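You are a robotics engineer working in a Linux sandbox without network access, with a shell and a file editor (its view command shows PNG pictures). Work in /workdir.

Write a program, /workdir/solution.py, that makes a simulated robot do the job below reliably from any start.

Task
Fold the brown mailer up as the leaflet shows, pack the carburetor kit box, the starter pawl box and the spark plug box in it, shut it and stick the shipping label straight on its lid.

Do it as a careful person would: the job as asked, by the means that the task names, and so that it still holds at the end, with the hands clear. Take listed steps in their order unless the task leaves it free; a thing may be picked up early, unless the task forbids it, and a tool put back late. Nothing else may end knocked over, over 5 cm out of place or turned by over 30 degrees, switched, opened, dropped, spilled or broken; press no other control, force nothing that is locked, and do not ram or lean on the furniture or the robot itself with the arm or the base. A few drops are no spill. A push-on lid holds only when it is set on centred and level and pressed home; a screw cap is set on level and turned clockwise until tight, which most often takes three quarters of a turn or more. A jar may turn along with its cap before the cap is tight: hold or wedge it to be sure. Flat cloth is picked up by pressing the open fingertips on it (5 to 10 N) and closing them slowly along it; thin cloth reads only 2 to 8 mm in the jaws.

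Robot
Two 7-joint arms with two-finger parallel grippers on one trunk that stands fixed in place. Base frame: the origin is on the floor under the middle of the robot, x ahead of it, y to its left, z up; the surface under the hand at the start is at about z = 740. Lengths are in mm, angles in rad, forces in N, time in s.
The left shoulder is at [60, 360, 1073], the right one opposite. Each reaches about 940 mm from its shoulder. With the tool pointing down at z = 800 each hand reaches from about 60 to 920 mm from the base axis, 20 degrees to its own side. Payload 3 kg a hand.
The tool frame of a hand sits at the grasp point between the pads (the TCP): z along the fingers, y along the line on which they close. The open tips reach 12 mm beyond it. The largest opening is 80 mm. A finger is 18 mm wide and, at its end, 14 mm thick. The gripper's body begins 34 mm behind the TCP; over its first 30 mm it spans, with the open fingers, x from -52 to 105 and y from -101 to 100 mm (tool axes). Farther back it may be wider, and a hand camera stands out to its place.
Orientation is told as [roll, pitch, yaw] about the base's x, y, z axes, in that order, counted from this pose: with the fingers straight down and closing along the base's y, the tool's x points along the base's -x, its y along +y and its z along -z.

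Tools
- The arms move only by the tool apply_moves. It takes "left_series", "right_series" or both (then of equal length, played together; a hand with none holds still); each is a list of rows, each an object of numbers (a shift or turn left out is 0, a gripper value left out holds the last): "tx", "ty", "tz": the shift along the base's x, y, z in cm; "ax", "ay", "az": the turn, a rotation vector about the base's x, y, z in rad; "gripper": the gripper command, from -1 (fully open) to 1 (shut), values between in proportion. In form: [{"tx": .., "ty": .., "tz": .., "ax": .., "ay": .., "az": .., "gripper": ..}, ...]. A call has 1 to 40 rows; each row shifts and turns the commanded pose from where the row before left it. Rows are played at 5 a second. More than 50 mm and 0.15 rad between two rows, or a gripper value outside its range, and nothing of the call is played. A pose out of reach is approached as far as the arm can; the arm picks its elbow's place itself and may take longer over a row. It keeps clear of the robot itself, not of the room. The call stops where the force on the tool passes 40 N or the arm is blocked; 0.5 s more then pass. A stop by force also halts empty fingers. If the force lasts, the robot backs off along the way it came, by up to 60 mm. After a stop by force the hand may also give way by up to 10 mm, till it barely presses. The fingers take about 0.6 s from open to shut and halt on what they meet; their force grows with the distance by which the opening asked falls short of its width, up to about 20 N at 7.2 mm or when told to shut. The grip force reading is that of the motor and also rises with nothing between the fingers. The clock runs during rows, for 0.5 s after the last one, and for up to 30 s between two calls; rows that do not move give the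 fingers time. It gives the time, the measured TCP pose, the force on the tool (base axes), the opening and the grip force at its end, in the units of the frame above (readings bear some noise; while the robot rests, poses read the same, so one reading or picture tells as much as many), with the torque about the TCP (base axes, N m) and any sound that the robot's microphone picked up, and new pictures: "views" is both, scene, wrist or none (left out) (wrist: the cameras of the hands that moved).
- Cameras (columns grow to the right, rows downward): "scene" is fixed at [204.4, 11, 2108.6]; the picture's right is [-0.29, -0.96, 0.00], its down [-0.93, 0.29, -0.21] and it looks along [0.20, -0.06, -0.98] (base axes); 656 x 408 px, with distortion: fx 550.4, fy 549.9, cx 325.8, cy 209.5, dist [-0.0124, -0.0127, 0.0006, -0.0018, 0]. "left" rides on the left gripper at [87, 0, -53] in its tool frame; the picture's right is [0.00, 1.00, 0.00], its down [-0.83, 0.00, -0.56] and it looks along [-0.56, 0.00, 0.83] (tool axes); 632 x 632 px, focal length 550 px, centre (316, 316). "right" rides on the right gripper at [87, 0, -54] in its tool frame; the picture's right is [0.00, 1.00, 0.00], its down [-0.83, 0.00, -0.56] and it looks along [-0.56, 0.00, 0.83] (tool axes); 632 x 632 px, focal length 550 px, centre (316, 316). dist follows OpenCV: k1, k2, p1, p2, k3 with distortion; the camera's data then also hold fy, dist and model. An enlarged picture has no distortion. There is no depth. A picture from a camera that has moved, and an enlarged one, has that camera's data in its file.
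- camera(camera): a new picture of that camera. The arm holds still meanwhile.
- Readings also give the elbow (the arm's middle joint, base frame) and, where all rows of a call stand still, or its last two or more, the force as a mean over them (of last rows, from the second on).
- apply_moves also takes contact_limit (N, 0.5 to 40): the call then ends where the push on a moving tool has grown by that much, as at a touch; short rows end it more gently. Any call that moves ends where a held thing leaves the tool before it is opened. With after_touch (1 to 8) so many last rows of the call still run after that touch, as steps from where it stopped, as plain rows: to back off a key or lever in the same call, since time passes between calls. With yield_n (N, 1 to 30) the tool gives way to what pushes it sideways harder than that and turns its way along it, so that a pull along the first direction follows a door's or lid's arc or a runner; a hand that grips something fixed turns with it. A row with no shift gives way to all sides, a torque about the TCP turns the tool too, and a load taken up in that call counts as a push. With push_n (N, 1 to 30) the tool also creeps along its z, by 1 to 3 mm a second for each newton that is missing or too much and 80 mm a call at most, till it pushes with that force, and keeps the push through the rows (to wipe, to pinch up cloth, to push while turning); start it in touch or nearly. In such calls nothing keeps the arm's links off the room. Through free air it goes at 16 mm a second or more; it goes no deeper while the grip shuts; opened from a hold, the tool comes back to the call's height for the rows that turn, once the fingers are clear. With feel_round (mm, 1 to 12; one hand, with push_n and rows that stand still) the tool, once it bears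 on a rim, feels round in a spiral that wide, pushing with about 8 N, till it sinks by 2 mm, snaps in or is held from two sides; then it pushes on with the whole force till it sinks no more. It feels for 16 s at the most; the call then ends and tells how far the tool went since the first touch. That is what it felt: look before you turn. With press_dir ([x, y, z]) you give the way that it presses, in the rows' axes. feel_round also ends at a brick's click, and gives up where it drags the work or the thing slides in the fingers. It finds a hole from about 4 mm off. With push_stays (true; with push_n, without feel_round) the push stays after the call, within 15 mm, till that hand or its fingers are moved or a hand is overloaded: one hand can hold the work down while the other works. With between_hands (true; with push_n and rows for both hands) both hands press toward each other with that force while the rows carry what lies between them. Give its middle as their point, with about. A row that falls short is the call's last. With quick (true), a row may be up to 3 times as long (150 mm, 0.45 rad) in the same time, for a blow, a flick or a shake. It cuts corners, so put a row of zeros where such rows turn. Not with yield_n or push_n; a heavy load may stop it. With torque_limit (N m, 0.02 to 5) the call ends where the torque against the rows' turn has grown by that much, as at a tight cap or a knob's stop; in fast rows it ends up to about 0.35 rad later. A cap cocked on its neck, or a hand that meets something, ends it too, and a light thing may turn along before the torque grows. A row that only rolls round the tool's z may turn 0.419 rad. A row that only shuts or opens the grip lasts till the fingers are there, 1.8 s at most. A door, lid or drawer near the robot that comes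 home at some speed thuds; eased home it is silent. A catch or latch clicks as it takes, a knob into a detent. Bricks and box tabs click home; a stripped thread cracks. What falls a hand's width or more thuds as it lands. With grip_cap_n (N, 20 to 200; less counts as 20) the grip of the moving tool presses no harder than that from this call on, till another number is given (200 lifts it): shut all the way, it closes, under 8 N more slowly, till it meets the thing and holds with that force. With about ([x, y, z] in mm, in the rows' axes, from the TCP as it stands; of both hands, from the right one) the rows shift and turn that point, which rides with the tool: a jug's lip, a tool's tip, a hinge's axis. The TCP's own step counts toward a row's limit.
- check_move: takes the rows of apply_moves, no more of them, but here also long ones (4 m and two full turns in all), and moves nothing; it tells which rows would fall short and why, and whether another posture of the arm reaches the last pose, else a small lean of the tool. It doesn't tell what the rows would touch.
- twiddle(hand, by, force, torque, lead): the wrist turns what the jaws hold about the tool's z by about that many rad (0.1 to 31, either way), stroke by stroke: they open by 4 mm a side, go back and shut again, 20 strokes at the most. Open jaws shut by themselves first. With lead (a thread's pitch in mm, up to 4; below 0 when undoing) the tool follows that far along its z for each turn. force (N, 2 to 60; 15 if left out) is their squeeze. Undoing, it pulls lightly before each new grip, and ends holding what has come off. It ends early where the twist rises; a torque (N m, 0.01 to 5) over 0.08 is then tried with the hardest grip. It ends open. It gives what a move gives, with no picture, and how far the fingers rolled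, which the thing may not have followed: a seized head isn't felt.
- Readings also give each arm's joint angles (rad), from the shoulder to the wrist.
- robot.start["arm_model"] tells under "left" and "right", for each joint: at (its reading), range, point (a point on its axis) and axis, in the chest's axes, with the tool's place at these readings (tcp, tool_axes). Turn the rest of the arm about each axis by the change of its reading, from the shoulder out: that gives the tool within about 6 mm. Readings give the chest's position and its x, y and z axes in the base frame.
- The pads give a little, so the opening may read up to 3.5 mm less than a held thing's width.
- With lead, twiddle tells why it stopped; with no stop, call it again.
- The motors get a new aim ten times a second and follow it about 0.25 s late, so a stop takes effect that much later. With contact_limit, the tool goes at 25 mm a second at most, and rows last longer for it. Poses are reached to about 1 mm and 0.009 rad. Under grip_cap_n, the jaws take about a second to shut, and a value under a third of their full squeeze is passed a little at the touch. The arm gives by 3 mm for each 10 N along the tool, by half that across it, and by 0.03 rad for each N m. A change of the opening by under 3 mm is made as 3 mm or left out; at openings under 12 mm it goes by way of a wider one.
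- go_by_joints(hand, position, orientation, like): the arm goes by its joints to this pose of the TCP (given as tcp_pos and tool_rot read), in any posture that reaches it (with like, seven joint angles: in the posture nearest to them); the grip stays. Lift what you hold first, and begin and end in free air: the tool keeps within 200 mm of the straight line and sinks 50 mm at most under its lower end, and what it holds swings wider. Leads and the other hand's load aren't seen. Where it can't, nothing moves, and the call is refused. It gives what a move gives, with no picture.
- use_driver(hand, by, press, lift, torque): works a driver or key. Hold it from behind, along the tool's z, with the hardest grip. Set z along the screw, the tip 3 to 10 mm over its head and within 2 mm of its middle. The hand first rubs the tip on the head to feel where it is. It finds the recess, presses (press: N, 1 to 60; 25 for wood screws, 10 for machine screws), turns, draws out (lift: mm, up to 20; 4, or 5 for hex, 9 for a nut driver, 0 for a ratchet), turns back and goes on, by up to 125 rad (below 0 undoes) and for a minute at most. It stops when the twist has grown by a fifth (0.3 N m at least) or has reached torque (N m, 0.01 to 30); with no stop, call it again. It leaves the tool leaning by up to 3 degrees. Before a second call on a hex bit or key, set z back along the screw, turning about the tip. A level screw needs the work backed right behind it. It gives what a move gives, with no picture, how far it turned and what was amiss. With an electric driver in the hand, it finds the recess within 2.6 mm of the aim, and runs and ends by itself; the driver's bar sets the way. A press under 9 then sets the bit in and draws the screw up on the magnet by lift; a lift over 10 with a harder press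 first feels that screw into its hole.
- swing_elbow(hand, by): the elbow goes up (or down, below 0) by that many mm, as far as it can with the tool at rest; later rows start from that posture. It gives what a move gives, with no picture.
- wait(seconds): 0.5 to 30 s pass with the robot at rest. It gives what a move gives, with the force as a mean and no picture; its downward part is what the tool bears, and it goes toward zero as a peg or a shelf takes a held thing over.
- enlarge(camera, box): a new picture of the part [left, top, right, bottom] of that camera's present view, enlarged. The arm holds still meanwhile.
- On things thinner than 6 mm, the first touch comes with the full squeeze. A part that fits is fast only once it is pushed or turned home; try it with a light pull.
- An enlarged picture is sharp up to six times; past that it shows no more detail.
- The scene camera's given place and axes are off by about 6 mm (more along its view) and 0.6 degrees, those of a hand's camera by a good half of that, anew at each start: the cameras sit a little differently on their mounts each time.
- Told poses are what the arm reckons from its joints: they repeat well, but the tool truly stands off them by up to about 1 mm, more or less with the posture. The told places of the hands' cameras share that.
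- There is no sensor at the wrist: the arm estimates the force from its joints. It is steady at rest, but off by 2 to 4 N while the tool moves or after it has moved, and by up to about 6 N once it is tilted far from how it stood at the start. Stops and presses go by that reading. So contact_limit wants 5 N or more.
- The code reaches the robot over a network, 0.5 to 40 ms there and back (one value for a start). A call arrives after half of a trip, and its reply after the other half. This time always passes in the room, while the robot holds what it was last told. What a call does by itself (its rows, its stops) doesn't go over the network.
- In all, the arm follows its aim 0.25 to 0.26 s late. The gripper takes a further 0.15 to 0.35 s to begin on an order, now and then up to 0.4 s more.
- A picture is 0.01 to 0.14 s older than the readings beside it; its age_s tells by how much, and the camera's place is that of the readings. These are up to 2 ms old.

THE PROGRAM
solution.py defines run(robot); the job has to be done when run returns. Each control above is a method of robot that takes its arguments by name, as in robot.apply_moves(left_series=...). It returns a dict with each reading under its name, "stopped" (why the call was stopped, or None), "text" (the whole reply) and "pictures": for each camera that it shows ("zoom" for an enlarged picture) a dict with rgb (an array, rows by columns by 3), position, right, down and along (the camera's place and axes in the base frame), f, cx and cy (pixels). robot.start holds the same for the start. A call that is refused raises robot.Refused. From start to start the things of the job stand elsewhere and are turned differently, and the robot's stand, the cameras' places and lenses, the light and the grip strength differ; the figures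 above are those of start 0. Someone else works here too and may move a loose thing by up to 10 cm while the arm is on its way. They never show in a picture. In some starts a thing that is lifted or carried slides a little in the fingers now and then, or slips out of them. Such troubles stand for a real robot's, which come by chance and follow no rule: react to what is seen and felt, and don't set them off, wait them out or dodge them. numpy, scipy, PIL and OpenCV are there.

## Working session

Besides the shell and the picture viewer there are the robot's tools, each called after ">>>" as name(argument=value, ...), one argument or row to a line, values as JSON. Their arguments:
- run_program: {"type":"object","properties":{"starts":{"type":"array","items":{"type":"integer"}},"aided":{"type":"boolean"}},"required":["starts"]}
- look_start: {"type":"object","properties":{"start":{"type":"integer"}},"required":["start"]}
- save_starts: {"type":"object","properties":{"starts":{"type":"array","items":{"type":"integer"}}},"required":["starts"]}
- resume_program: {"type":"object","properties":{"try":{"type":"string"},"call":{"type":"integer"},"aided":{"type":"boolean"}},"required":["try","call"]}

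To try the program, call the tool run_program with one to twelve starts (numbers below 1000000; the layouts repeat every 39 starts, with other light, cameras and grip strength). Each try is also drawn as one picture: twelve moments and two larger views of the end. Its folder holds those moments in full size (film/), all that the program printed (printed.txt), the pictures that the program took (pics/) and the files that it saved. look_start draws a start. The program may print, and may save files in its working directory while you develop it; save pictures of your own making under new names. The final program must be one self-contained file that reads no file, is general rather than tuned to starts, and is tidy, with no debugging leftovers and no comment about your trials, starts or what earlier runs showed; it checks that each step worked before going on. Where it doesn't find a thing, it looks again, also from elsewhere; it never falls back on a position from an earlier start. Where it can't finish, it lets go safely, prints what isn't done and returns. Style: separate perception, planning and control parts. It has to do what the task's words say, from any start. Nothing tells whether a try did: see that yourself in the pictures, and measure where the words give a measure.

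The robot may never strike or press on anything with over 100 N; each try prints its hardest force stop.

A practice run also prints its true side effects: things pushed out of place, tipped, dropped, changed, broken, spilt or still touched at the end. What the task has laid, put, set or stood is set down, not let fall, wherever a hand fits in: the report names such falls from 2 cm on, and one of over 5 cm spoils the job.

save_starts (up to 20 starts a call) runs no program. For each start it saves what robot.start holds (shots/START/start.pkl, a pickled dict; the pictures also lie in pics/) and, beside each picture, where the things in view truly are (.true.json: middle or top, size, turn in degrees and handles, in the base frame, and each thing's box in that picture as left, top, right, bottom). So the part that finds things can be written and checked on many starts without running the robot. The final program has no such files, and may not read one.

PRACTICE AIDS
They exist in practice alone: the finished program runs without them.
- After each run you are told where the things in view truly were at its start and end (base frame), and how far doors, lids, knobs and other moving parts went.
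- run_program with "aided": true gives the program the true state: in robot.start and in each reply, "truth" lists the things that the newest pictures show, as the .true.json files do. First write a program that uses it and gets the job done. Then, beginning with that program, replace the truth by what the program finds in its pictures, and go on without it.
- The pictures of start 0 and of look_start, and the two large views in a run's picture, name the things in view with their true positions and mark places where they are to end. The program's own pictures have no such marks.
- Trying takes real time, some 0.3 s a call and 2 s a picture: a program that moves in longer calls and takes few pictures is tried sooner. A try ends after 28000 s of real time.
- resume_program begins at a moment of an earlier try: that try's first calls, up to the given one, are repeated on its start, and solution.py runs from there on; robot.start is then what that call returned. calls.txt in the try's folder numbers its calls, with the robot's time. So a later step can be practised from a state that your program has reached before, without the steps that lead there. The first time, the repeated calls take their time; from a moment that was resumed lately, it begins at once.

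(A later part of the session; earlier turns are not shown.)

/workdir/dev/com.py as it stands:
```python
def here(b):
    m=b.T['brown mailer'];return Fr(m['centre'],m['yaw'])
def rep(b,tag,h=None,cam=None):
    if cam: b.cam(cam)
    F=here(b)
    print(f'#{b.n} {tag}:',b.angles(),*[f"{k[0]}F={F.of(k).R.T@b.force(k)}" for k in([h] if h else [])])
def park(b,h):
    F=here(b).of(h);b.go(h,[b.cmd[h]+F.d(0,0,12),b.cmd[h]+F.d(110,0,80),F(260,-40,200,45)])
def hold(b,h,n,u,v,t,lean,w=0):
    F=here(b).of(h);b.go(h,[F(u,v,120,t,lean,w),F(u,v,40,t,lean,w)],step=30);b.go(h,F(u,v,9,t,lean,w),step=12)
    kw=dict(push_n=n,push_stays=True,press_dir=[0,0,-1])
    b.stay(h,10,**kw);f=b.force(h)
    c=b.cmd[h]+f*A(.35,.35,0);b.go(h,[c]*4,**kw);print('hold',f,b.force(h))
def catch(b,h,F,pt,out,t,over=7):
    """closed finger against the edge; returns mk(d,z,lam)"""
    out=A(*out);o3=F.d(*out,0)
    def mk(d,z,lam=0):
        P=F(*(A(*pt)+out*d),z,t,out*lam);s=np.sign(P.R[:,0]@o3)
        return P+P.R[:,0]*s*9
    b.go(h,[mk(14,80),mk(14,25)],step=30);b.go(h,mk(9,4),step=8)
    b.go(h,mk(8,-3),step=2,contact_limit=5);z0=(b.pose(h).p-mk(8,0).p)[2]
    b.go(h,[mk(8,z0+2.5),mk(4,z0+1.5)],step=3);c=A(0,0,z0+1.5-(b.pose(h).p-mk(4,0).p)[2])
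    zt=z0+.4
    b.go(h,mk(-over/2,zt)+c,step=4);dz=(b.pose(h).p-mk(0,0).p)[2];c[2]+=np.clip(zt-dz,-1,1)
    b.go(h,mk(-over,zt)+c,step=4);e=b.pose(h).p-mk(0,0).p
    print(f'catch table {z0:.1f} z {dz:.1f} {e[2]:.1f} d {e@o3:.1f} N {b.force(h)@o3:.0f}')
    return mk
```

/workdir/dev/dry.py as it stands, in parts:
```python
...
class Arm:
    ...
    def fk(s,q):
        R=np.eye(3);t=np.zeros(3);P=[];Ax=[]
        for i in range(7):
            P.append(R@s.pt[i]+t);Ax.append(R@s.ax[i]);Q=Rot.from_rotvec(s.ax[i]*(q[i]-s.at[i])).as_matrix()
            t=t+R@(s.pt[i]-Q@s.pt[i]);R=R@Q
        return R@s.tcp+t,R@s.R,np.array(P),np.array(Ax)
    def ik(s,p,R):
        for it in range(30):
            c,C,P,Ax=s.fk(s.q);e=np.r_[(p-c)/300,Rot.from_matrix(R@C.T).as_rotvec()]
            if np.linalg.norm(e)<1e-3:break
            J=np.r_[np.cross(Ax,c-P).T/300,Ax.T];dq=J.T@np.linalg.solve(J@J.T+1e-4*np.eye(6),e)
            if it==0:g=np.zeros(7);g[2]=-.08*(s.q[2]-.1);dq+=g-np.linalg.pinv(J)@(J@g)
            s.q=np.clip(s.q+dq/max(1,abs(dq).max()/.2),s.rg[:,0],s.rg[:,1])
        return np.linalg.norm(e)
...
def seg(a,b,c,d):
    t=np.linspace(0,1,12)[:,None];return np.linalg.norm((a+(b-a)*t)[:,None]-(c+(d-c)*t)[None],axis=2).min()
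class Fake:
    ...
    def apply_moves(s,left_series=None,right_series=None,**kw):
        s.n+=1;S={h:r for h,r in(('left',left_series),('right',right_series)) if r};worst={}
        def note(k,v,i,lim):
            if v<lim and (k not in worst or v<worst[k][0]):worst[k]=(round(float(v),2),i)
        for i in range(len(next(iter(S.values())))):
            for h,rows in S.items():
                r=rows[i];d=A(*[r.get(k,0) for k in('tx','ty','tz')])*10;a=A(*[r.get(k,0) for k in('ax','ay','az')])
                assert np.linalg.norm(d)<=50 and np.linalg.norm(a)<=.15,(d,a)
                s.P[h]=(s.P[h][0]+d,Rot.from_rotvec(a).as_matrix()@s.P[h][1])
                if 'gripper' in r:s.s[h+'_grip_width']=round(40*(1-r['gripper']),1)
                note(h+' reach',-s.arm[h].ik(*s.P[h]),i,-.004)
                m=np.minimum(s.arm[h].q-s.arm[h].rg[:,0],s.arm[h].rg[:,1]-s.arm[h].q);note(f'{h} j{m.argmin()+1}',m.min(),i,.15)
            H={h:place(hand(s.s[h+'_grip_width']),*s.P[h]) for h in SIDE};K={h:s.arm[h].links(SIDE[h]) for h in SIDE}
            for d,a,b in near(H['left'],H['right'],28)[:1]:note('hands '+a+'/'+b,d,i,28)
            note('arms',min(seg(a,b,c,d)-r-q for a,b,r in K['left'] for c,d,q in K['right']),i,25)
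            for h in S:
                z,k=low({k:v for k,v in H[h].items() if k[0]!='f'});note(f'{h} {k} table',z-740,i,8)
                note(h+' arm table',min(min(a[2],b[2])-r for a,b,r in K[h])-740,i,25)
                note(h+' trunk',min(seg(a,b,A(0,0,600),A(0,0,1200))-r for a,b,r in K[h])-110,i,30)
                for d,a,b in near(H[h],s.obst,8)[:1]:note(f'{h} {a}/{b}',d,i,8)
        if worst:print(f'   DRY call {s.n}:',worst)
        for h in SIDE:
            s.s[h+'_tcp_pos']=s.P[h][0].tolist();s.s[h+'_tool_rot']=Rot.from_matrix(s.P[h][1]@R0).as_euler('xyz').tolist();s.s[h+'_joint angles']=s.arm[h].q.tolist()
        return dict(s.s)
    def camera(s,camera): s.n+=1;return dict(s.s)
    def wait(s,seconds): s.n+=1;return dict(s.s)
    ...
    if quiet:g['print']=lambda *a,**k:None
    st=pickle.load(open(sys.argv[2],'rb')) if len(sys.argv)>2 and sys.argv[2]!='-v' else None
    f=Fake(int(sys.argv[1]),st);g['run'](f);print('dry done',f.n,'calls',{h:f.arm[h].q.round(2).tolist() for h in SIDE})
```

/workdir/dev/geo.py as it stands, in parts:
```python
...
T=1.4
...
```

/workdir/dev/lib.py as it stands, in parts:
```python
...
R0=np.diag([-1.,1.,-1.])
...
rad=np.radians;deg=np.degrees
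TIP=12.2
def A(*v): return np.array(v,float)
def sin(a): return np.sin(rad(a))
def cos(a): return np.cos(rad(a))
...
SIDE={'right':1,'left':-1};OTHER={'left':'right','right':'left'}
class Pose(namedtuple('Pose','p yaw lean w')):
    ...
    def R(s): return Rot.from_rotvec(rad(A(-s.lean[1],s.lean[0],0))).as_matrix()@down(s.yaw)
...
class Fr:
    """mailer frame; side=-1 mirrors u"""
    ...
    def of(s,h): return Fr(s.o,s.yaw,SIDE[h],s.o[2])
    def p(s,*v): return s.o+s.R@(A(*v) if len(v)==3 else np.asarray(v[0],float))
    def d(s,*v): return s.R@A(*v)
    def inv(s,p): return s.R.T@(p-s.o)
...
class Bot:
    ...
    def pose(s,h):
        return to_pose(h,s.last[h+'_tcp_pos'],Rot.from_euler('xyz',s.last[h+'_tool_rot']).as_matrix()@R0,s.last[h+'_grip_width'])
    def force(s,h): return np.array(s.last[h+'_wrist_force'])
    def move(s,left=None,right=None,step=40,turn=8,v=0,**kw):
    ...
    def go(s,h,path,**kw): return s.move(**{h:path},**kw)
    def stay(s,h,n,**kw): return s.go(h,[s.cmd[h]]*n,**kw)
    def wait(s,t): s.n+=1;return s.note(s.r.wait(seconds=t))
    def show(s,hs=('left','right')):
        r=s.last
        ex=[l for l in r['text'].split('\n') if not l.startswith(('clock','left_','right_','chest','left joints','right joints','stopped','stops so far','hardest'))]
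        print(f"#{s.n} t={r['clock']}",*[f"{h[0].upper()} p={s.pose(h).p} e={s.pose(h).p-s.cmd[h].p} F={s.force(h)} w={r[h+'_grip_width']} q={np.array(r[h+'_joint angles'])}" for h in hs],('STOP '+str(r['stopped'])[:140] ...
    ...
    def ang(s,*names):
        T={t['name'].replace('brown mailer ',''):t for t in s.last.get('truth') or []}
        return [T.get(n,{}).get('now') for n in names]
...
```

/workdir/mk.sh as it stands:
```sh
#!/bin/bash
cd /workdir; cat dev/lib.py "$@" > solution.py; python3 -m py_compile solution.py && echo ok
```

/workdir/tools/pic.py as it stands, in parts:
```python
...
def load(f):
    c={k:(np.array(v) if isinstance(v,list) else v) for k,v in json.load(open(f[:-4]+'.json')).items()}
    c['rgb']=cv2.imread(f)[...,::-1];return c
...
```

```bash
cd /workdir; python3 - <<'E'
s=open('dev/com.py').read()
s=s[:s.index('def catch')]+'''
class Edge:
    """poses of a finger pair whose side faces look at a free edge"""
    def __init__(s,F,pt,out,t,w=14):
        s.F,s.pt,s.out,s.t,s.w=F,A(*pt),A(*out),t,w;s.al=A(-out[1],out[0]);s.o3=F.d(*out,0);s.a3=F.d(*s.al,0);s.half=w/2+13.3
    def corner(s,R,k): return R@A(-9*np.sign(R[:,0]@s.o3),k*s.half*np.sign(R[:,1]@s.a3),TIP)
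    def __call__(s,d,z,lam=0,k=0,roll=0,sw=0):
        P=s.F(0,0,0,s.t+sw,s.out*lam+s.al*roll,s.w)
        return P._replace(p=s.F.p(*(s.pt+s.out*d+s.al*k*s.half),z)-s.corner(P.R,k))
    def where(s,P,k=0):
        q=s.F.inv(P.p+s.corner(P.R,k));return A((q[:2]-s.pt)@s.out,q[2])
def get_under(b,h,E,L,parts=(),z1=7,N0=9,dbg=True):
    def pr(tag):
        if dbg: print('  ',tag,E.where(b.pose(h),1),E.where(b.pose(h),-1),f'N {b.force(h)@E.o3:.1f} Fz {b.force(h)[2]:.1f}',b.ang(*parts),b.T['brown mailer']['centre'],b.force(OTHER[h]))
    sw=deg(1.25/E.half);m=lambda d,z:E(d,z,0,1,0,sw)
    b.go(h,[E(14,70),E(14,25)],step=30);b.go(h,E(9,5),step=8)
    b.go(h,E(8,-3),step=2,contact_limit=5);z0=E.where(b.pose(h))[1]
    b.go(h,[m(8,z0+2.5),m(4,z0+1.5)],step=3);c=A(0,0,z0+1.5-E.where(b.pose(h),1)[1]);zt=z0+.4
    f0=b.force(h)@E.o3;d=-2.
    for i in range(6):
        b.go(h,m(d,zt)+c,step=4);N=b.force(h)@E.o3-f0;c[2]+=np.clip(zt-E.where(b.pose(h),1)[1],-1,1)
        if N>N0-1.5:break
        d-=np.clip((N0-N)*.5,1,3)
    pr(f'caught {d:.1f} f0 {f0:.1f}');c[2]=z0
    roll=-deg(np.arcsin((z1-1)/E.half/2));d-=.5
    b.go(h,[E(d,z1,0,1,roll,sw)+c,E(d,z1,0,1,roll,0)+c,E(d,1,0,-1,roll,-sw)+c],step=2.5,turn=2,views='wrist');pr('stepped')
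    def on(H,gap,lam,pre): return E(d*pre-(L-np.sqrt(L*L-H*H))-gap*np.tan(rad(lam)),H-gap,lam)+c
    b.go(h,[on(12,6,8,1),on(20,8,20,.9),on(30,9,28,.7)],step=3,turn=3,views='wrist');pr('ramp')
    return b.force(h)@E.o3-f0
'''
open('dev/com.py','w').write(s)
E
cat > dev/f1.py <<'E'
def job(b):
    F=here(b);L=F.of('left')
    b.move(left=L(200,-120,200,0),right=F(200,10,200,0,(15,0)))
    hold(b,'right',18,-35,35,180,(22,14));h='left';F=here(b).of(h)
    E=Edge(F,(35,-126.3),(0,-1),0);get_under(b,h,E,64.6,['front wall'])
    b.go(h,[E(30,25,20),E(30,80)],views='scene');rep(b,'off');park(b,'left');park(b,'right')
    hold(b,'right',18,10,0,90,(10,0));F=here(b).of(h)
    E=Edge(F,(232.3,0),(1,0),90);get_under(b,h,E,120,['left outer wall','left wall top','left inner wall'])
    b.go(h,[E(20,25,20),E(20,80)],views='scene');rep(b,'off')
E
./mk.sh dev/com.py dev/f1.py; python3 dev/dry.py 24 | tail -22
```

```text
ok
   DRY call 14: {'arms': (23.38, 0)}
   DRY call 15: {'arms': (20.74, 0)}
   DRY call 16: {'arms': (1.12, 6)}
   DRY call 17: {'arms': (9.69, 0), 'left trunk': (-25.02, 11), 'left j7': (0.11, 11)}
   DRY call 18: {'left j7': (0.13, 0), 'left trunk': (9.26, 0)}
dry done 37 calls {'right': [0.45, 0.59, 0.19, 2.22, 0.17, 0.25, -1.15], 'left': [0.06, 0.2, 0.17, 2.56, -0.09, 0.38, -1.25]}
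```

```bash
cd /workdir; python3 - <<'E'
s=open('dev/dry.py').read()
s=s.replace("""            note('arms',min(seg(a,b,c,d)-r-q for a,b,r in K['left'] for c,d,q in K['right']),i,25)
""","""            d_,i_,j_=min((seg(a,b,c,d)-r-q,i_,j_) for i_,(a,b,r) in enumerate(K['left']) for j_,(c,d,q) in enumerate(K['right']));note(f'arms{i_}{j_}',d_,i,25)
""")
s=s.replace("""                note(h+' trunk',min(seg(a,b,A(0,0,600),A(0,0,1200))-r for a,b,r in K[h])-110,i,30)
""","")
s=s.replace("if worst:print(f'   DRY call {s.n}:',worst)","if worst:print(f'   DRY call {s.n}:',worst,*([s.arm[h].q for h in SIDE] if '-q' in sys.argv else []))")
s=s.replace("sys.argv[2]!='-v'","sys.argv[2][0]!='-'")
open('dev/dry.py','w').write(s)
E
python3 dev/dry.py 24 -q | tail; python3 - <<'E'
import pickle,numpy as np
st=pickle.load(open('/workdir/shots/24/start.pkl','rb'));m=st['arm_model']['left']
for i in range(7):print(m['at'][i],m['range'][i],m['point'][i],m['axis'][i])
E
```

```text
   DRY call 14: {'arms41': (23.38, 0)} [ 0.3  0.7  0.3  1.9  0.5  0.6 -3. ] [ 0.5  0.5  0.2  2.5 -0.4  0.2  1.1]
   DRY call 15: {'arms41': (20.74, 0)} [ 0.3  0.7  0.3  1.9  0.5  0.6 -3. ] [ 0.5  0.5  0.2  2.4 -0.4  0.2  1.1]
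   DRY call 16: {'arms41': (1.12, 6)} [ 0.3  0.7  0.3  1.9  0.5  0.6 -3. ] [ 0.7  0.5  0.1  2.4 -0.4  0.4  1.2]
   DRY call 17: {'arms41': (9.69, 0), 'left j7': (0.11, 11)} [ 0.3  0.7  0.3  1.9  0.5  0.6 -3. ] [ 1.8  0.7 -0.9  2.5 -0.9 -0.2  2. ]
   DRY call 18: {'left j7': (0.13, 0)} [ 0.3  0.7  0.3  1.9  0.5  0.6 -3. ] [ 0.7  0.2  0.2  2.6 -0.1  0.4  1. ]
dry done 37 calls {'right': [0.45, 0.59, 0.19, 2.22, 0.17, 0.25, -1.15], 'left': [0.06, 0.2, 0.17, 2.56, -0.09, 0.38, -1.25]}
0.03508 [-2.86234, 2.86234] [60.0, 360.0, 0.0] [0.0, 0.0, -1.0]
-0.38327 [-1.72788, 1.72788] [60.0, 360.0, 0.0] [0.035, 0.9994, 0.0]
0.07645 [-2.86234, 2.86234] [-58.1, 364.1, 293.1] [0.3738, -0.0131, -0.9274]
2.70666 [0.10472, 3.03687] [17.9, 355.2, 323.8] [0.1056, 0.994, 0.0285]
0.04032 [-2.86234, 2.86234] [353.1, 325.4, 121.4] [-0.7273, 0.0576, 0.6839]
0.81786 [-0.57596, 3.12414] [353.1, 325.4, 121.4] [0.0782, 0.9969, -0.0009]
0.08011 [-3.64774, 2.07694] [440.8, 318.4, 14.3] [0.0003, 0.0008, 1.0]
```

```bash
cd /workdir; sed -i 's/18,-35,35,180,(22,14)/18,-42,30,180,(16,24)/; s/\[E(30,25,20),E(30,80)\],views=.scene.);rep(b,.off.);park/[E(20,25,10),E(20,80)],views="scene",v=1);rep(b,"off");park/' dev/f1.py; sed -i 's/on(30,9,28,.7)\],step=3,turn=3,views=.wrist.)/on(30,9,25,.7)],step=3,turn=3,views="wrist",v=1)/' dev/com.py; ./mk.sh dev/com.py dev/f1.py; python3 dev/dry.py 24 -q| tail -22
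```

```text
ok
   DRY call 16: {'arms41': (18.57, 6)} [ 0.3  0.8  0.3  1.7  0.3  0.9 -2.9] [ 0.7  0.5  0.1  2.4 -0.4  0.4  1.2]
dry done 37 calls {'right': [0.46, 0.59, 0.18, 2.22, 0.18, 0.25, -1.16], 'left': [-0.03, 0.21, 0.24, 2.56, -0.14, 0.38, -1.21]}
```

>>> resume_program(
  try="runs/036_start24",
  call=1,
  aided=true,
)

```text
start 24: the program ran to its end; ended at 41 s after 18 calls; force stops 1, the hardest at 40 N; side effects: po box is still touched; picture: runs/038_start24/film.png
truly, at the start (base frame, mm): brown mailer middle [501.0, -9.0, 741.0], turned -89.0 degrees; carburetor kit box middle [618.0, 336.0, 748.0], turned 94.0 degrees; brown mailer inside top [505.0, -9.0, 743.0], turned -89.0 degrees; starter pawl box middle [731.0, 319.0, 748.0], turned 43.0 degrees; spark plug box middle [448.0, 355.0, 751.0], turned -173.0 degrees; shipping label middle [490.0, -388.0, 815.0], turned -67.0 degrees; brown mailer right outer wall middle [504.0, -140.0, 741.0], turned to 0.0 degrees (shut 90.0, open 0.0); brown mailer right back ear middle [596.0, -130.0, 741.0], turned to 0.0 degrees (shut 90.0, open 0.0); brown mailer right wall top middle [505.0, -176.0, 741.0], turned to 0.0 degrees (shut 90.0, open 0.0); brown mailer left inner wall middle [496.0, 193.0, 741.0], turned to 0.0 degrees (shut 90.0, open 0.0); brown mailer right inner wall middle [505.0, -211.0, 741.0], turned to 0.0 degrees (shut 90.0, open 0.0); brown mailer back wall middle [595.0, -7.0, 741.0], turned to -0.0 degrees (shut 90.0, open 0.0); brown mailer left wall top middle [497.0, 158.0, 741.0], turned to 0.0 degrees (shut 90.0, open 0.0); brown mailer right lid wing middle [691.0, -116.0, 741.0], turned to 0.0 degrees (shut 90.0, open 0.0); brown mailer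 front wall middle [407.0, -11.0, 741.0], turned to 0.0 degrees (shut 90.0, open 0.0); brown mailer left outer wall middle [498.0, 122.0, 741.0], turned to 0.0 degrees (shut 90.0, open 0.0)
truly, at the end (base frame, mm): brown mailer middle [504.0, -11.0, 741.0], turned -89.0 degrees; carburetor kit box middle [618.0, 336.0, 748.0], turned 94.0 degrees; brown mailer inside top [508.0, -11.0, 743.0], turned -89.0 degrees; starter pawl box middle [731.0, 319.0, 748.0], turned 43.0 degrees; shipping label middle [490.0, -388.0, 815.0], turned -67.0 degrees; brown mailer front wall middle [410.0, -12.0, 744.0], turned to 4.5 degrees (shut 90.0, open 0.0); brown mailer back wall middle [598.0, -9.0, 741.0], turned to -0.0 degrees (shut 90.0, open 0.0); brown mailer right outer wall middle [506.0, -142.0, 742.0], turned to 0.0 degrees (shut 90.0, open 0.0); brown mailer right back ear middle [598.0, -132.0, 742.0], turned to 0.0 degrees (shut 90.0, open 0.0); brown mailer left outer wall middle [502.0, 120.0, 742.0], turned to 0.0 degrees (shut 90.0, open 0.0); brown mailer right wall top middle [506.0, -178.0, 742.0], turned to 0.0 degrees (shut 90.0, open 0.0); brown mailer left front ear middle [409.0, 110.0, 744.0], turned to 0.0 degrees (shut 90.0, open 0.0); brown mailer left back ear middle [594.0, 113.0, 742.0], turned to 0.0 degrees (shut 90.0, open 0.0); brown mailer left wall top middle [501.0, 156.0, 742.0], turned to 0.0 degrees (shut 90.0, open 0.0); brown mailer right inner wall middle [507.0, -213.0, 742.0], turned to -0.0 degrees (shut 90.0, open 0.0); brown mailer lid middle [690.0, -8.0, 741.0], turned to -0.0 degrees (shut 90.0, open 0.0)
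truly, parts that move: brown mailer right outer wall turns from 90 (shut) to 0 (open) degrees: 0 at the start, 0 to 0 on the way, 0 at the end; brown mailer right back ear turns from 90 (shut) to 0 (open) degrees: 0 at the start, 0 to 0 on the way, 0 at the end; brown mailer right wall top turns from 90 (shut) to 0 (open) degrees: 0 at the start, 0 to 0 on the way, 0 at the end; brown mailer left inner wall turns from 90 (shut) to 0 (open) degrees: 0 at the start, 0 to 0 on the way, 0 at the end; brown mailer right inner wall turns from 90 (shut) to 0 (open) degrees: 0 at the start, 0 to 0 on the way, -0 at the end; brown mailer back wall turns from 90 (shut) to 0 (open) degrees: -0 at the start, -0 to -0 on the way, -0 at the end; brown mailer left wall top turns from 90 (shut) to 0 (open) degrees: 0 at the start, 0 to 0 on the way, 0 at the end; brown mailer right lid wing turns from 90 (shut) to 0 (open) degrees: 0 at the start, 0 to 0 on the way, 0 at the end
hold [-6.2 -4.9 17.5] [-1.5  0.5 19.3]
   caught -4.1 f0 -1.3 [-0.8  1. ] [1.8 0.9] N 8.6 Fz 5.4 [-0.0] [502.0, -9.0, 741.0] [-1.1  0.9 18.8]
   stepped [-0.1  6.7] [-2.4  0.7] N 4.2 Fz -0.8 [4.2] [503.0, -9.0, 741.0] [ 2.5  1.3 17.4]
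#13 t=27.2 L p=[371.9  23.4 768.1] e=[-4.7 -0.4 -0.4] F=[-11.3   0.2   0.5] w=13.9 q=[ 1.7  0.6 -0.9  2.5 -1.1 -0.1  2.1] 
   ramp [-10.2  20.7] [-9.9 20.9] N 11.3 Fz 0.5 [20.2] [507.0, -10.0, 742.0] [ 5.9  0.7 16.8]
#14 t=28.6 L p=[345.7  23.8 831.6] e=[-0.4  0.5 -0.6] F=[ 1.9 -1.7  1. ] w=13.9 q=[ 0.5  0.2  0.3  2.6 -0.2  0.4  1. ] 
#14 off: front=4 | [506.0, -10.0, 741.0] -89.0 t0
#18 t=40.9 R p=[502.  -26.  756.6] e=[-2.2 -2.9 -4.4] F=[ 0.3 -0.6  1.8] w=10.1 q=[ 0.4  0.6  0.2  2.2  0.1  0.2 -1.1] STOP stopped in row 3 (right hand): the force on the tool passed its limit at 40 N (the readings are from after the stop); the commanded pose is 
ENDED stopped in row 3 (right hand): the force on the tool passed its limit at 40 N (the readings are from after the stop); the commanded pose is now the measured one
```

```bash
cd /workdir; ls runs/038_start24; tail -5 runs/038_start24/calls.txt | cut -c1-600; grep -n "STOP" runs/029_start24/printed.txt | cut -c1-120
```

```text
calls.txt
film
film.png
pics
printed.txt
solution.py
15 28.6 s apply_moves
16 31.4 s apply_moves
17 36.5 s apply_moves
18 39.6 s apply_moves
19 40.9 s apply_moves
11:#88 t=210.4 R p=[ 420.  -267.1  753. ] e=[-1.  -1.8 -4.2] F=[-0.6  0.3  0.6] w=0.0 q=[ 0.1  0.4  0.1  2.7 -0.5  0.1 -
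14:#112 t=266.7 R p=[ 416.5 -267.3  752.5] e=[-0.1 -0.5 -4.9] F=[-0.7  1.3 -0.3] w=0.0 q=[-0.8  0.6  0.8  2.6 -1.4  0.5 
15:#121 t=285.1 L p=[431.6 226.4 752.7] e=[ 1.5  5.4 -9.7] F=[ 1.2 -2.1  1.5] w=0.0 q=[-0.9  0.9  1.   2.5 -1.5  0.7 -0.
19:#151 t=351.7 L p=[426.3 242.8 752.3] e=[-0.1 -0.5 -4.9] F=[ 0.1 -0.3  1.4] w=10.1 q=[-1.   0.9  1.1  2.6 -1.5  0.7 -0
22:#175 t=407.2 L p=[426.7 245.8 752.5] e=[ 0.3 -0.2 -4.9] F=[ 1.3 -2.6  0.6] w=0.0 q=[-1.1  0.9  1.1  2.6 -1.5  0.8 -0.
26:#204 t=476.8 L p=[428.4 246.7 752. ] e=[ 0.6 -0.6 -5.2] F=[ 0.5 -0.9  0.6] w=0.0 q=[-1.1  0.9  1.1  2.6 -1.5  0.7 -0.
29:#228 t=531.4 L p=[425.3 252.4 752.2] e=[-0.7 -0.2 -5. ] F=[ 0.6 -0.6  0.6] w=0.0 q=[-0.8  0.6  0.8  2.6 -1.4  0.5  1.
```

```bash
cd /workdir; cat > /tmp/p.py <<'E'
import sys;sys.path.insert(0,'/workdir/dev')
from dry import *
st=pickle.load(open('/workdir/shots/24/start.pkl','rb'))
print([st['arm_model'][h]['range'][6] for h in SIDE])
from scipy.optimize import least_squares
def solve(h,P,ez,q0):
    a=Arm(st['arm_model'][h],q0)
    def f(q):
        c,C,Pt,Ax=a.fk(q);return np.r_[(c-P.p)/100,Rot.from_matrix(P.R@C.T).as_rotvec(),(q[2]-ez)*.3]
    q=least_squares(f,q0).x;return q,a.fk(q)[2]
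F=Fr((450,0),-90)
for h in SIDE:
  s=SIDE[h]
  for u,v,t,lean in((0,-126,0,(0,0)),(0,-126,0,(0,-25)),(0,30,180,(15,15)),(232,0,90,(0,0)),(232,0,90,(25,0)),(0,304,90,(0,0))):
    out=[]
    for q3 in(0,.5,1.0):
        q0=A(-s*.5+s*q3*1.3,.5,-s*q3,2.4,s*q3,.4,-s*.8+s*rad(t))
        q,Pt=solve(h,F.of(h)(u,v,0,t,lean),-s*q3,q0);out.append(f'{q} elb{Pt[3].round()}')
    print(h[0],u,v,t,lean,*out)
E
python3 /tmp/p.py
```

```text
[[-3.64774, 2.07694], [-3.64774, 2.07694]]
r 0 -126 0 (0, 0) [ 0.9  0.4  0.   2.5 -0.   0.2  0.9] elb[ 184. -190. 1323.] [ 1.3  0.8 -0.5  1.9 -2.5 -0.6  3.5] elb[ 174. -107. 1245.] [ 2.1  0.9 -1.   2.4  1.4  0.7  0. ] elb[ -29.  -91. 1236.]
r 0 -126 0 (0, -25) [ 1.3  0.7 -0.   2.3  1.7 -0.4 -0.4] elb[ 123. -107. 1269.] [ 1.9  0.7 -0.5  2.5  1.1 -0.1  0.4] elb[  27. -101. 1269.] [ 2.5  1.2 -1.   2.4  1.7  0.5  0.1] elb[-139. -112. 1144.]
r 0 30 180 (15, 15) [ 0.6  0.6 -0.   2.1  0.7  0.6  3.2] elb[ 262. -207. 1279.] [ 1.1  0.7 -0.5  2.   1.1  0.8  3. ] elb[ 207. -139. 1262.] [ 1.6  1.  -1.   2.   1.5  1.2  2.9] elb[ 132.  -65. 1193.]
r 232 0 90 (0, 0) [ 0.3  0.4 -0.   2.6 -0.   0.1 -1.3] elb[ 249. -298. 1332.] [ 1.   0.5 -0.5  2.5  1.   0.3 -2. ] elb[ 207. -200. 1317.] [ 1.6  0.8 -1.   2.5  1.4  0.7  4.1] elb[ 130.  -94. 1250.]
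r 232 0 90 (25, 0) [-0.1  0.7 -0.   2.2 -2.1 -0.5  0.5] elb[ 325. -382. 1262.] [ 0.4  0.8 -0.5  2.3 -1.7 -0.8  0.2] elb[ 325. -286. 1248.] [ 1.3  0.8 -1.   2.5  1.7  1.   3.6] elb[ 185. -132. 1270.]
r 0 304 90 (0, 0) [ 0.5  1.2  0.   0.9 -0.   1.  -1.1] elb[ 349. -210. 1096.] [ 0.7  1.3 -0.5  0.9  0.6  1.1 -1.3] elb[ 329. -174. 1084.] [ 0.9  1.5 -1.   0.8  1.1  1.2  4.9] elb[ 313. -154. 1055.]
l 0 -126 0 (0, 0) [ 0.9  0.4 -0.   2.5  0.   0.2  0.9] elb[ 184.  191. 1323.] [ 0.3  0.5  0.5  2.5 -0.9  0.3  1.6] elb[ 264.  259. 1307.] [-0.3  0.9  1.   2.4 -1.4  0.7  1.8] elb[ 343.  364. 1236.]
l 0 -126 0 (0, -25) [ 1.3  0.7  0.   2.3  1.7 -0.4 -0.4] elb[ 123.  107. 1269.] [ 0.4  0.5  0.5  2.4 -1.7  0.6  2.5] elb[ 245.  237. 1312.] [-0.1  0.8  1.   2.5 -1.9  0.9  2.4] elb[ 328.  323. 1255.]
l 0 30 180 (15, 15) [ 0.6  0.6 -0.   2.1  0.7  0.6 -3.1] elb[ 262.  207. 1279.] [ 0.1  0.7  0.5  2.1  0.1  0.5 -2.7] elb[ 316.  291. 1264.] [-0.4  1.1  1.   2.  -0.9  0.7 -2. ] elb[ 367.  426. 1163.]
l 232 0 90 (0, 0) [ 0.3  0.4  0.   2.6  0.   0.1 -1.3] elb[ 249.  298. 1332.] [-0.4  0.5  0.5  2.5 -1.   0.3 -0.5] elb[ 273.  402. 1317.] [-0.9  0.8  1.   2.5 -1.4  0.7 -0.3] elb[ 273.  533. 1250.]
l 232 0 90 (25, 0) [-0.1  0.7 -0.   2.2 -2.1 -0.5  0.5] elb[ 326.  382. 1262.] [-0.8  0.7  0.7  2.6 -0.7  0.  -1.1] elb[ 275.  502. 1274.] [-1.3  1.2  1.   2.5 -1.5  0.5 -0.6] elb[ 218.  633. 1157.]
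l 0 304 90 (0, 0) [ 0.5  1.2 -0.   0.9  0.   1.  -1.1] elb[ 349.  210. 1096.] [ 0.2  1.3  0.5  0.9 -0.6  1.1 -0.9] elb[ 366.  247. 1084.] [ 0.1  1.5  1.   0.8 -1.1  1.2 -0.8] elb[ 374.  272. 1055.]
```

```bash
cd /workdir; python3 - <<'E'
s=open('dev/lib.py').read()
s=s.replace("    def wait(s,t):","""    def jump(s,h,P,out=.9):
        q7=1.0-rad(P.yaw*SIDE[h])+.7*out-1.3*(P.p[1]*-SIDE[h])/400
        like=[.7-1.3*out,.5+.35*out,out,2.4,-1.4*out,.3+.4*out,float(q7)]
        r=s.note(s.r.go_by_joints(hand=h,position=P.p.tolist(),orientation=Rot.from_matrix(P.R@R0).as_euler('xyz').tolist(),like=like));s.n+=1
        s.cmd[h]=P._replace(w=s.cmd[h].w);s.show([h])
    def wait(s,t):""")
open('dev/lib.py','w').write(s)
s=open('dev/dry.py').read()
s=s.replace("            if it==0:g=np.zeros(7);g[2]=-.08*(s.q[2]-.1);dq+=g-np.linalg.pinv(J)@(J@g)\n","")
s=s.replace("    def camera(s,camera)","""    def go_by_joints(s,hand,position,orientation,like):
        from scipy.optimize import least_squares
        a=s.arm[hand];p=np.array(position);R=Rot.from_euler('xyz',orientation).as_matrix()@R0
        def f(q):
            c,C,_,_=a.fk(q);return np.r_[(c-p)/100,Rot.from_matrix(R@C.T).as_rotvec(),(q-like)*.01]
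        a.q=least_squares(f,like).x;s.P[hand]=(p,R);return s.apply_moves(**{hand+'_series':[{}]})
    def enlarge(s,camera,box): s.n+=1;return dict(s.s)
    def camera(s,camera)""")
open('dev/dry.py','w').write(s)
s=open('dev/com.py').read()
s=s.replace("b.go(h,F(u,v,9,t,lean,w),step=12)","b.go(h,F(u,v,22,t,lean,w),step=9)").replace("b.stay(h,10,**kw)","b.stay(h,14,**kw)")
s=s.replace("b.go(h,[E(14,70),E(14,25)],step=30);b.go(h,E(9,5),step=8)","b.go(h,[E(14,70),E(14,30)],step=30);b.go(h,E(9,10),step=7)")
s=s.replace("E(8,-3),step=2,","E(8,-3),step=2.5,").replace(",views=\"wrist\",v=1)",",views='wrist')")
open('dev/com.py','w').write(s)
E
cat > dev/f1.py <<'E'
def on_wall(F,u,th,r,t,lam,sgn=-1,w=14):
    """leading corner on the outer face of the front (sgn -1) or back wall at angle th, radius r"""
    E=Edge(F,(u,sgn*61.7),(0,sgn),t,w);return E(r*cos(th)+1.4*sin(th),1.4+r*sin(th)-1.4*cos(th),lam)
def front(b):
    F=here(b);L=F.of('left')
    b.jump('left',L(120,-140,200,180));b.jump('right',F(120,30,200,180,(15,15)))
    hold(b,'right',18,-30,30,180,(18,18));h='left';F=here(b).of(h)
    E=Edge(F,(32,-126.3),(0,-1),180);get_under(b,h,E,64.6,['front wall'])
    F=here(b).of(h)
    for ths in((35,45),(55,65),(75,85),(95,105)):
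        b.go(h,[on_wall(F,32,th,56,180,30) for th in ths],step=6,views='wrist',v=1);rep(b,f'{ths}',h)
    b.wait(3)
    b.go(h,[on_wall(F,32,th,58,180,30) for th in(85,65,45)]+[E(0,45,30),E(0,100,20)],step=15,views='wrist');rep(b,'free')
def job(b):
    front(b)
E
./mk.sh dev/com.py dev/f1.py; python3 dev/dry.py 24 -q -v| grep -v "^#.*|" | cut -c1-220
```

```text
ok
#1 t=0.0 L p=[358.9 108.5 952.2] e=[0. 0. 0.] F=[0. 0. 0.] w=79.9 q=[-1.2  1.   1.8  2.6 -1.   1.2 -1.7] 
#2 t=0.0 R p=[ 536.3 -131.5  951.4] e=[0. 0. 0.] F=[0. 0. 0.] w=79.9 q=[-1.   1.   1.5  2.1 -0.7  1.2 -2.3] 
hold [0. 0. 0.] [0. 0. 0.]
   DRY call 11: {'hands cam/blk': (25.8, 1)} [-0.4  1.2  1.1  1.8 -0.8  0.9 -2.2] [-0.4  1.   1.1  2.4 -1.4  0.8 -1.4]
   DRY call 12: {'hands cam/blk': (22.8, 0)} [-0.4  1.2  1.1  1.8 -0.8  0.9 -2.2] [-0.4  1.   1.   2.4 -1.4  0.8 -1.4]
   DRY call 13: {'hands cam/blk': (19.8, 0)} [-0.4  1.2  1.1  1.8 -0.8  0.9 -2.2] [-0.4  1.   1.   2.3 -1.4  0.8 -1.5]
   DRY call 14: {'hands cam/blk': (16.8, 0)} [-0.4  1.2  1.1  1.8 -0.8  0.9 -2.2] [-0.4  1.   1.   2.3 -1.4  0.8 -1.5]
   DRY call 15: {'hands cam/blk': (13.8, 0)} [-0.4  1.2  1.1  1.8 -0.8  0.9 -2.2] [-0.4  1.   1.   2.3 -1.4  0.8 -1.5]
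   DRY call 16: {'hands cam/blk': (10.8, 0)} [-0.4  1.2  1.1  1.8 -0.8  0.9 -2.2] [-0.4  1.   1.   2.3 -1.4  0.8 -1.5]
   caught -20.0 f0 0.0 [-17.   -2.6] [-14.5  -2.6] N 0.0 Fz 0.0 [0.0] [501.0, -9.0, 741.0] [0. 0. 0.]
   DRY call 17: {'hands cam/blk': (4.5, 6)} [-0.4  1.2  1.1  1.8 -0.8  0.9 -2.2] [-0.3  1.   1.1  2.3 -1.3  1.  -1.4]
   stepped [-18.   4.] [-20.5  -2. ] N 0.0 Fz 0.0 [0.0] [501.0, -9.0, 741.0] [0. 0. 0.]
   DRY call 18: {'hands cam/blk': (7.0, 0)} [-0.4  1.2  1.1  1.8 -0.8  0.9 -2.2] [-0.3  0.8  1.   2.4 -1.9  0.9 -0.9]
   ramp [-25.9  18. ] [-25.9  18. ] N 0.0 Fz 0.0 [0.0] [501.0, -9.0, 741.0] [0. 0. 0.]
#19 t=0.0 L p=[384.3  21.  786.1] e=[0. 0. 0.] F=[0. 0. 0.] w=14.0 q=[-0.3  0.7  1.1  2.5 -1.9  0.9 -0.9] 
#20 t=0.0 L p=[399.9  21.2 797.6] e=[0. 0. 0.] F=[0. 0. 0.] w=14.0 q=[-0.3  0.7  1.1  2.5 -1.9  0.9 -0.9] 
#21 t=0.0 L p=[418.6  21.6 803.1] e=[0. 0. 0.] F=[0. 0. 0.] w=14.0 q=[-0.3  0.7  1.1  2.4 -1.9  0.9 -1. ] 
   DRY call 22: {'hands cam/l7': (24.7, 3)} [-0.4  1.2  1.1  1.8 -0.8  0.9 -2.2] [-0.3  0.7  1.1  2.4 -1.9  0.9 -1. ]
#22 t=0.0 L p=[438.   21.9 801.9] e=[0. 0. 0.] F=[0. 0. 0.] w=14.0 q=[-0.3  0.7  1.1  2.4 -1.9  0.9 -1. ] 
dry done 24 calls {'right': [-0.41, 1.25, 1.08, 1.84, -0.83, 0.88, -2.18], 'left': [-0.51, 0.63, 1.31, 2.54, -1.52, 0.82, -1.12]}
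```

```bash
cd /workdir; python3 - <<'E'
s=open('dev/lib.py').read()
a=s.index("        q7=1.0-rad");b=s.index("        r=s.note(s.r.go_by_joints")
s=s[:a]+"""        az=float(np.arctan2(360+P.p[1]*SIDE[h],P.p[0]-60))
        like=[az-1.2*out,.4+.4*out,out,2.4,-1.4*out,.2+.5*out,float(az+.9*out-rad(P.yaw*SIDE[h]))]
"""+s[b:]
s=s.replace("s.T={};","s.T={};s.dry=type(robot).__name__=='Fake';")
open('dev/lib.py','w').write(s)
s=open('dev/com.py').read()
s=s.replace("if N>N0-1.5:break","if N>N0-1.5 or b.dry and i:break")
open('dev/com.py','w').write(s)
E
sed -i 's/18,-30,30,180,(18,18)/18,-30,35,180,(18,18)/' dev/f1.py; ./mk.sh dev/com.py dev/f1.py; python3 dev/dry.py 24 -q -v| grep -E "DRY|^#[12] " | cut -c1-220
```

```text
ok
#1 t=0.0 L p=[358.9 108.5 952.2] e=[0. 0. 0.] F=[0. 0. 0.] w=79.9 q=[-1.2  1.   1.8  2.6 -1.   1.2 -1.7] 
#2 t=0.0 R p=[ 536.3 -131.5  951.4] e=[0. 0. 0.] F=[0. 0. 0.] w=79.9 q=[-1.   1.   1.5  2.1 -0.7  1.1 -2.3] 
   DRY call 12: {'hands cam/blk': (27.8, 0)} [-0.4  1.3  1.1  1.8 -0.8  0.9 -2.2] [-0.4  1.   1.1  2.3 -1.5  0.8 -1.4]
   DRY call 13: {'hands cam/blk': (24.4, 6)} [-0.4  1.3  1.1  1.8 -0.8  0.9 -2.2] [-0.3  1.   1.1  2.3 -1.3  1.  -1.3]
   DRY call 14: {'hands cam/blk': (27.0, 0)} [-0.4  1.3  1.1  1.8 -0.8  0.9 -2.2] [-0.3  0.8  1.   2.4 -1.9  0.9 -0.9]
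```

>>> run_program(
  starts=[24],
  aided=true,
)

```text
start 24: the program ran to its end; ended at 42 s after 20 calls; force stops 0; side effects: po box is still touched; picture: runs/039_start24/film.png
truly, at the start (base frame, mm): brown mailer middle [501.0, -9.0, 741.0], turned -89.0 degrees; carburetor kit box middle [618.0, 336.0, 748.0], turned 94.0 degrees; brown mailer inside top [505.0, -9.0, 743.0], turned -89.0 degrees; starter pawl box middle [731.0, 319.0, 748.0], turned 43.0 degrees; spark plug box middle [448.0, 355.0, 751.0], turned -173.0 degrees; shipping label middle [490.0, -388.0, 815.0], turned -67.0 degrees; brown mailer right outer wall middle [504.0, -140.0, 741.0], turned to 0.0 degrees (shut 90.0, open 0.0); brown mailer right back ear middle [596.0, -130.0, 741.0], turned to 0.0 degrees (shut 90.0, open 0.0); brown mailer right wall top middle [505.0, -176.0, 741.0], turned to 0.0 degrees (shut 90.0, open 0.0); brown mailer left inner wall middle [496.0, 193.0, 741.0], turned to 0.0 degrees (shut 90.0, open 0.0); brown mailer right inner wall middle [505.0, -211.0, 741.0], turned to 0.0 degrees (shut 90.0, open 0.0); brown mailer back wall middle [595.0, -7.0, 741.0], turned to -0.0 degrees (shut 90.0, open 0.0); brown mailer left wall top middle [497.0, 158.0, 741.0], turned to 0.0 degrees (shut 90.0, open 0.0); brown mailer right lid wing middle [691.0, -116.0, 741.0], turned to 0.0 degrees (shut 90.0, open 0.0); brown mailer front wall middle [407.0, -11.0, 741.0], turned to 0.0 degrees (shut 90.0, open 0.0); brown mailer left outer wall middle [498.0, 122.0, 741.0], turned to 0.0 degrees (shut 90.0, open 0.0)
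truly, at the end (base frame, mm): brown mailer middle [506.0, -10.0, 741.0], turned -89.0 degrees; carburetor kit box middle [618.0, 336.0, 748.0], turned 94.0 degrees; brown mailer inside top [510.0, -10.0, 743.0], turned -89.0 degrees; starter pawl box middle [731.0, 319.0, 748.0], turned 43.0 degrees; spark plug box middle [448.0, 355.0, 751.0], turned -173.0 degrees; shipping label middle [490.0, -388.0, 815.0], turned -67.0 degrees; brown mailer back wall middle [600.0, -9.0, 741.0], turned to 0.0 degrees (shut 90.0, open 0.0); brown mailer front wall middle [427.0, -12.0, 768.0], turned to 56.2 degrees (shut 90.0, open 0.0); brown mailer left outer wall middle [504.0, 121.0, 742.0], turned to 0.1 degrees (shut 90.0, open 0.0); brown mailer left back ear middle [597.0, 114.0, 742.0], turned to 0.0 degrees (shut 90.0, open 0.0); brown mailer left front ear middle [425.0, 111.0, 767.0], turned to 0.0 degrees (shut 90.0, open 0.0); brown mailer left wall top middle [503.0, 157.0, 742.0], turned to 0.0 degrees (shut 90.0, open 0.0); brown mailer lid middle [693.0, -7.0, 741.0], turned to -0.0 degrees (shut 90.0, open 0.0); brown mailer right outer wall middle [508.0, -141.0, 742.0], turned to 0.0 degrees (shut 90.0, open 0.0); brown mailer left lid wing middle [691.0, 104.0, 742.0], turned to 0.0 degrees (shut 90.0, open 0.0); brown mailer left inner wall middle [503.0, 192.0, 742.0], turned to -0.0 degrees (shut 90.0, open 0.0)
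truly, parts that move: brown mailer right outer wall turns from 90 (shut) to 0 (open) degrees: 0 at the start, 0 to 0.1 on the way, 0 at the end; brown mailer right back ear turns from 90 (shut) to 0 (open) degrees: 0 at the start, 0 to 0 on the way, 0 at the end; brown mailer right wall top turns from 90 (shut) to 0 (open) degrees: 0 at the start, 0 to 0 on the way, 0 at the end; brown mailer left inner wall turns from 90 (shut) to 0 (open) degrees: 0 at the start, 0 to 0 on the way, -0 at the end; brown mailer right inner wall turns from 90 (shut) to 0 (open) degrees: 0 at the start, 0 to 0 on the way, 0 at the end; brown mailer back wall turns from 90 (shut) to 0 (open) degrees: -0 at the start, -0 to 0.7 on the way, 0 at the end; brown mailer left wall top turns from 90 (shut) to 0 (open) degrees: 0 at the start, 0 to 0 on the way, 0 at the end; brown mailer right lid wing turns from 90 (shut) to 0 (open) degrees: 0 at the start, 0 to 0 on the way, 0 at the end
#1 t=4.0 L p=[359.1 108.3 952.5] e=[ 0.2 -0.2  0.3] F=[ 2.3 -0.2 -0.3] w=79.9 q=[-1.1  1.1  1.8  2.6 -1.1  1.3 -1.6] 
#2 t=8.6 R p=[ 535.7 -132.2  951.2] e=[-0.6 -0.7 -0.2] F=[ 0.1 -0.2 -0.1] w=79.9 q=[-1.   1.1  1.5  2.1 -0.8  1.3 -2.2] 
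hold [-4.7 -5.5 17.3] [ 0.5  1.1 17.2]
   caught -4.7 f0 -0.4 [-0.   0.4] [2.2 0.3] N 9.9 Fz 6.2 [-0.0] [501.0, -9.0, 741.0] [ 0.7  0.5 19.1]
   stepped [0.9 5.8] [-1.5 -0.3] N 6.9 Fz 1.9 [3.1] [502.0, -9.0, 741.0] [ 2.1 -0.5 19. ]
   ramp [-8.4 20.8] [-8.2 21. ] N 13.7 Fz 0.0 [18.7] [505.0, -10.0, 742.0] [ 6.1  0.4 17.3]
#15 t=31.5 L p=[385.2  20.2 786. ] e=[-3.1  0.2 -0.1] F=[-3.9 -0.3  1.2] w=14.2 q=[-0.4  1.   1.2  2.5 -2.   1.1 -0.9] 
#15 (35, 45): front=44 | [506.0, -10.0, 742.0] -89.0 t0 lF=[-0.2 -3.9  1.2]
#16 t=32.9 L p=[402.   21.2 797. ] e=[-1.9  1.  -0.6] F=[-2.8 -1.3  0.3] w=14.2 q=[-0.4  0.9  1.2  2.5 -2.   1.1 -1. ] 
#16 (55, 65): front=62 | [506.0, -10.0, 742.0] -89.0 t0 lF=[-1.3 -2.8  0.3]
#17 t=34.2 L p=[420.6  21.2 802.8] e=[-2.   0.6 -0.3] F=[-2.9 -1.6 -1.5] w=14.2 q=[-0.5  0.9  1.2  2.4 -1.9  1.1 -1. ] 
#17 (75, 85): front=82 | [506.0, -10.0, 742.0] -89.0 t0 lF=[-1.5 -2.9 -1.5]
#18 t=35.6 L p=[439.9  20.7 801.9] e=[-2.1 -0.2 -0. ] F=[-0.7 -0.5 -0.2] w=14.2 q=[-0.5  0.9  1.2  2.4 -1.9  1.1 -1. ] 
#18 (95, 105): front=102 | [506.0, -10.0, 741.0] -89.0 t0 lF=[-0.5 -0.7 -0.2]
#20 free: front=56 | [506.0, -10.0, 741.0] -89.0 t0
```

```bash
cd /workdir; cat >> dev/com.py <<'E'
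def on_wall(F,u,th,r,t,lam,sgn=-1,w=14):
    """leading corner on the outer face of the front (sgn -1) or back wall at angle th, radius r"""
    E=Edge(F,(u,sgn*61.7),(0,sgn),t,w);return E(r*cos(th)+1.4*sin(th),1.4+r*sin(th)-1.4*cos(th),lam)
def drag(b,h,x,y,v=20):
    F=here(b).of(h);d=(A(x,y,740)-F.o)*1.03;b.go(h,[F(0,v,120,0,(10,0)),F(0,v,40,0,(10,0))],step=30);b.go(h,F(0,v,20,0,(10,0)),step=9)
    b.stay(h,10,push_n=8,press_dir=[0,0,-1])
    b.go(h,b.cmd[h]+d,step=12,push_n=8,press_dir=[0,0,-1]);b.go(h,b.cmd[h]+100*Z,step=25,views='wrist')
    if b.dry:
        for t in b.r.s['truth']:
            if t['name']=='brown mailer':t['centre']=[x,y,741]
        b.note(b.r.s)
def lift(b,h,dz=100): b.go(h,[b.cmd[h]+12*Z,b.cmd[h]+dz*Z],step=25)
E
python3 - <<'E'
s=open('/workdir/dev/com.py').read()
s=s.replace("def get_under(b,h,E,L,parts=(),z1=7,N0=9,dbg=True):","def get_under(b,h,E,L,parts=(),z1=7,N0=9,lam=25,dbg=True):")
s=s.replace("""    b.go(h,E(8,-3),step=2.5,contact_limit=5);z0=E.where(b.pose(h))[1]
""","""    r=b.go(h,E(8,-8),step=2.5,contact_limit=5);z0=E.where(b.pose(h))[1]
    def on(H,gap,f,pre): return E(pre-(L-np.sqrt(L*L-H*H))-gap*np.tan(rad(lam*f)),H-gap,lam*f)
    if not r['stopped']:
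        b.go(h,[on(0,8,.5,4),on(0,8,.6,-3),on(12,8,.8,-4),on(20,8,1,-4),on(30,9,1,-3)],step=3,turn=3,views='wrist');pr('overhang');return
""")
a=s.index("    def on(H,gap,lam,pre)");b=s.index("    return b.force(h)@E.o3-f0")
s=s[:a]+"    b.go(h,[on(12,6,.3,d)+c,on(20,8,.8,d*.9)+c,on(30,9,1,d*.7)+c],step=3,turn=3,views='wrist');pr('ramp')\n"+s[b:]
open('/workdir/dev/com.py','w').write(s)
E
cat > dev/f1.py <<'E'
def front(b):
    F=here(b);L=F.of('left')
    b.jump('left',L(120,-140,200,180));b.jump('right',F(120,30,200,180,(15,15)))
    hold(b,'right',18,-30,35,180,(18,18));h='left';F=here(b).of(h)
    E=Edge(F,(32,-126.3),(0,-1),180);get_under(b,h,E,64.6,['front wall'])
    F=here(b).of(h)
    b.go(h,[on_wall(F,32,th,56,180,30) for th in range(35,106,10)],step=6,views='wrist');rep(b,'105',h)
    b.go(h,[on_wall(F,32,th,58,180,30) for th in(85,65,45)],step=15,views='wrist');rep(b,'free')
    lift(b,'right',60);hold(b,'right',18,-25,175,180,(10,10));F=here(b).of(h)
    b.go(h,[on_wall(F,32,th,55,180,30) for th in range(55,126,10)],step=8)
    for th in(135,140,145,150):
        b.go(h,on_wall(F,32,th,55,180,30),step=3,views='wrist');rep(b,f'{th}',h)
    b.wait(12);rep(b,'held',h,'scene')
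    b.go(h,[on_wall(F,32,th,57,180,30) for th in(130,110,90,70)],step=10)
    b.go(h,[b.cmd[h]+F.d(0,-30,40),F(200,-140,200,180)],views='scene');lift(b,'right',150);rep(b,'free',None,'scene')
def job(b):
    F=here(b);b.go('left',F.of('left')(250,-50,220,0));drag(b,'right',430,30);b.go('right',here(b)(120,30,200,0))
    front(b)
E
./mk.sh dev/com.py dev/f1.py; python3 dev/dry.py 24 -q | cut -c1-220
```

```text
ok
   DRY call 33: {'left j4': (0.03, 6)} [-0.2  1.3  1.   1.5 -0.9  1.  -2.1] [-1.7  1.3  2.1  3.  -1.   1.4 -1.8]
dry done 35 calls {'right': [-0.26, 1.08, 1.21, 1.54, -0.79, 1.2, -2.14], 'left': [-1.74, 1.28, 2.08, 3.0, -1.03, 1.35, -1.84]}
```

```bash
cd /workdir; sed -i 's/F(200,-140,200,180)/F(130,-110,150,180)/; s/L(120,-140,200,180)/L(100,-120,130,180)/; s/F(120,30,200,180,(15,15))/F(120,30,140,180,(15,15))/' dev/f1.py; ./mk.sh dev/com.py dev/f1.py; python3 dev/dry.py 24 -q | cut -c1-220
```

```text
ok
dry done 35 calls {'right': [-0.25, 1.07, 1.19, 1.54, -0.77, 1.19, -2.15], 'left': [-1.38, 0.88, 1.84, 2.85, -1.1, 0.98, -1.7]}
```

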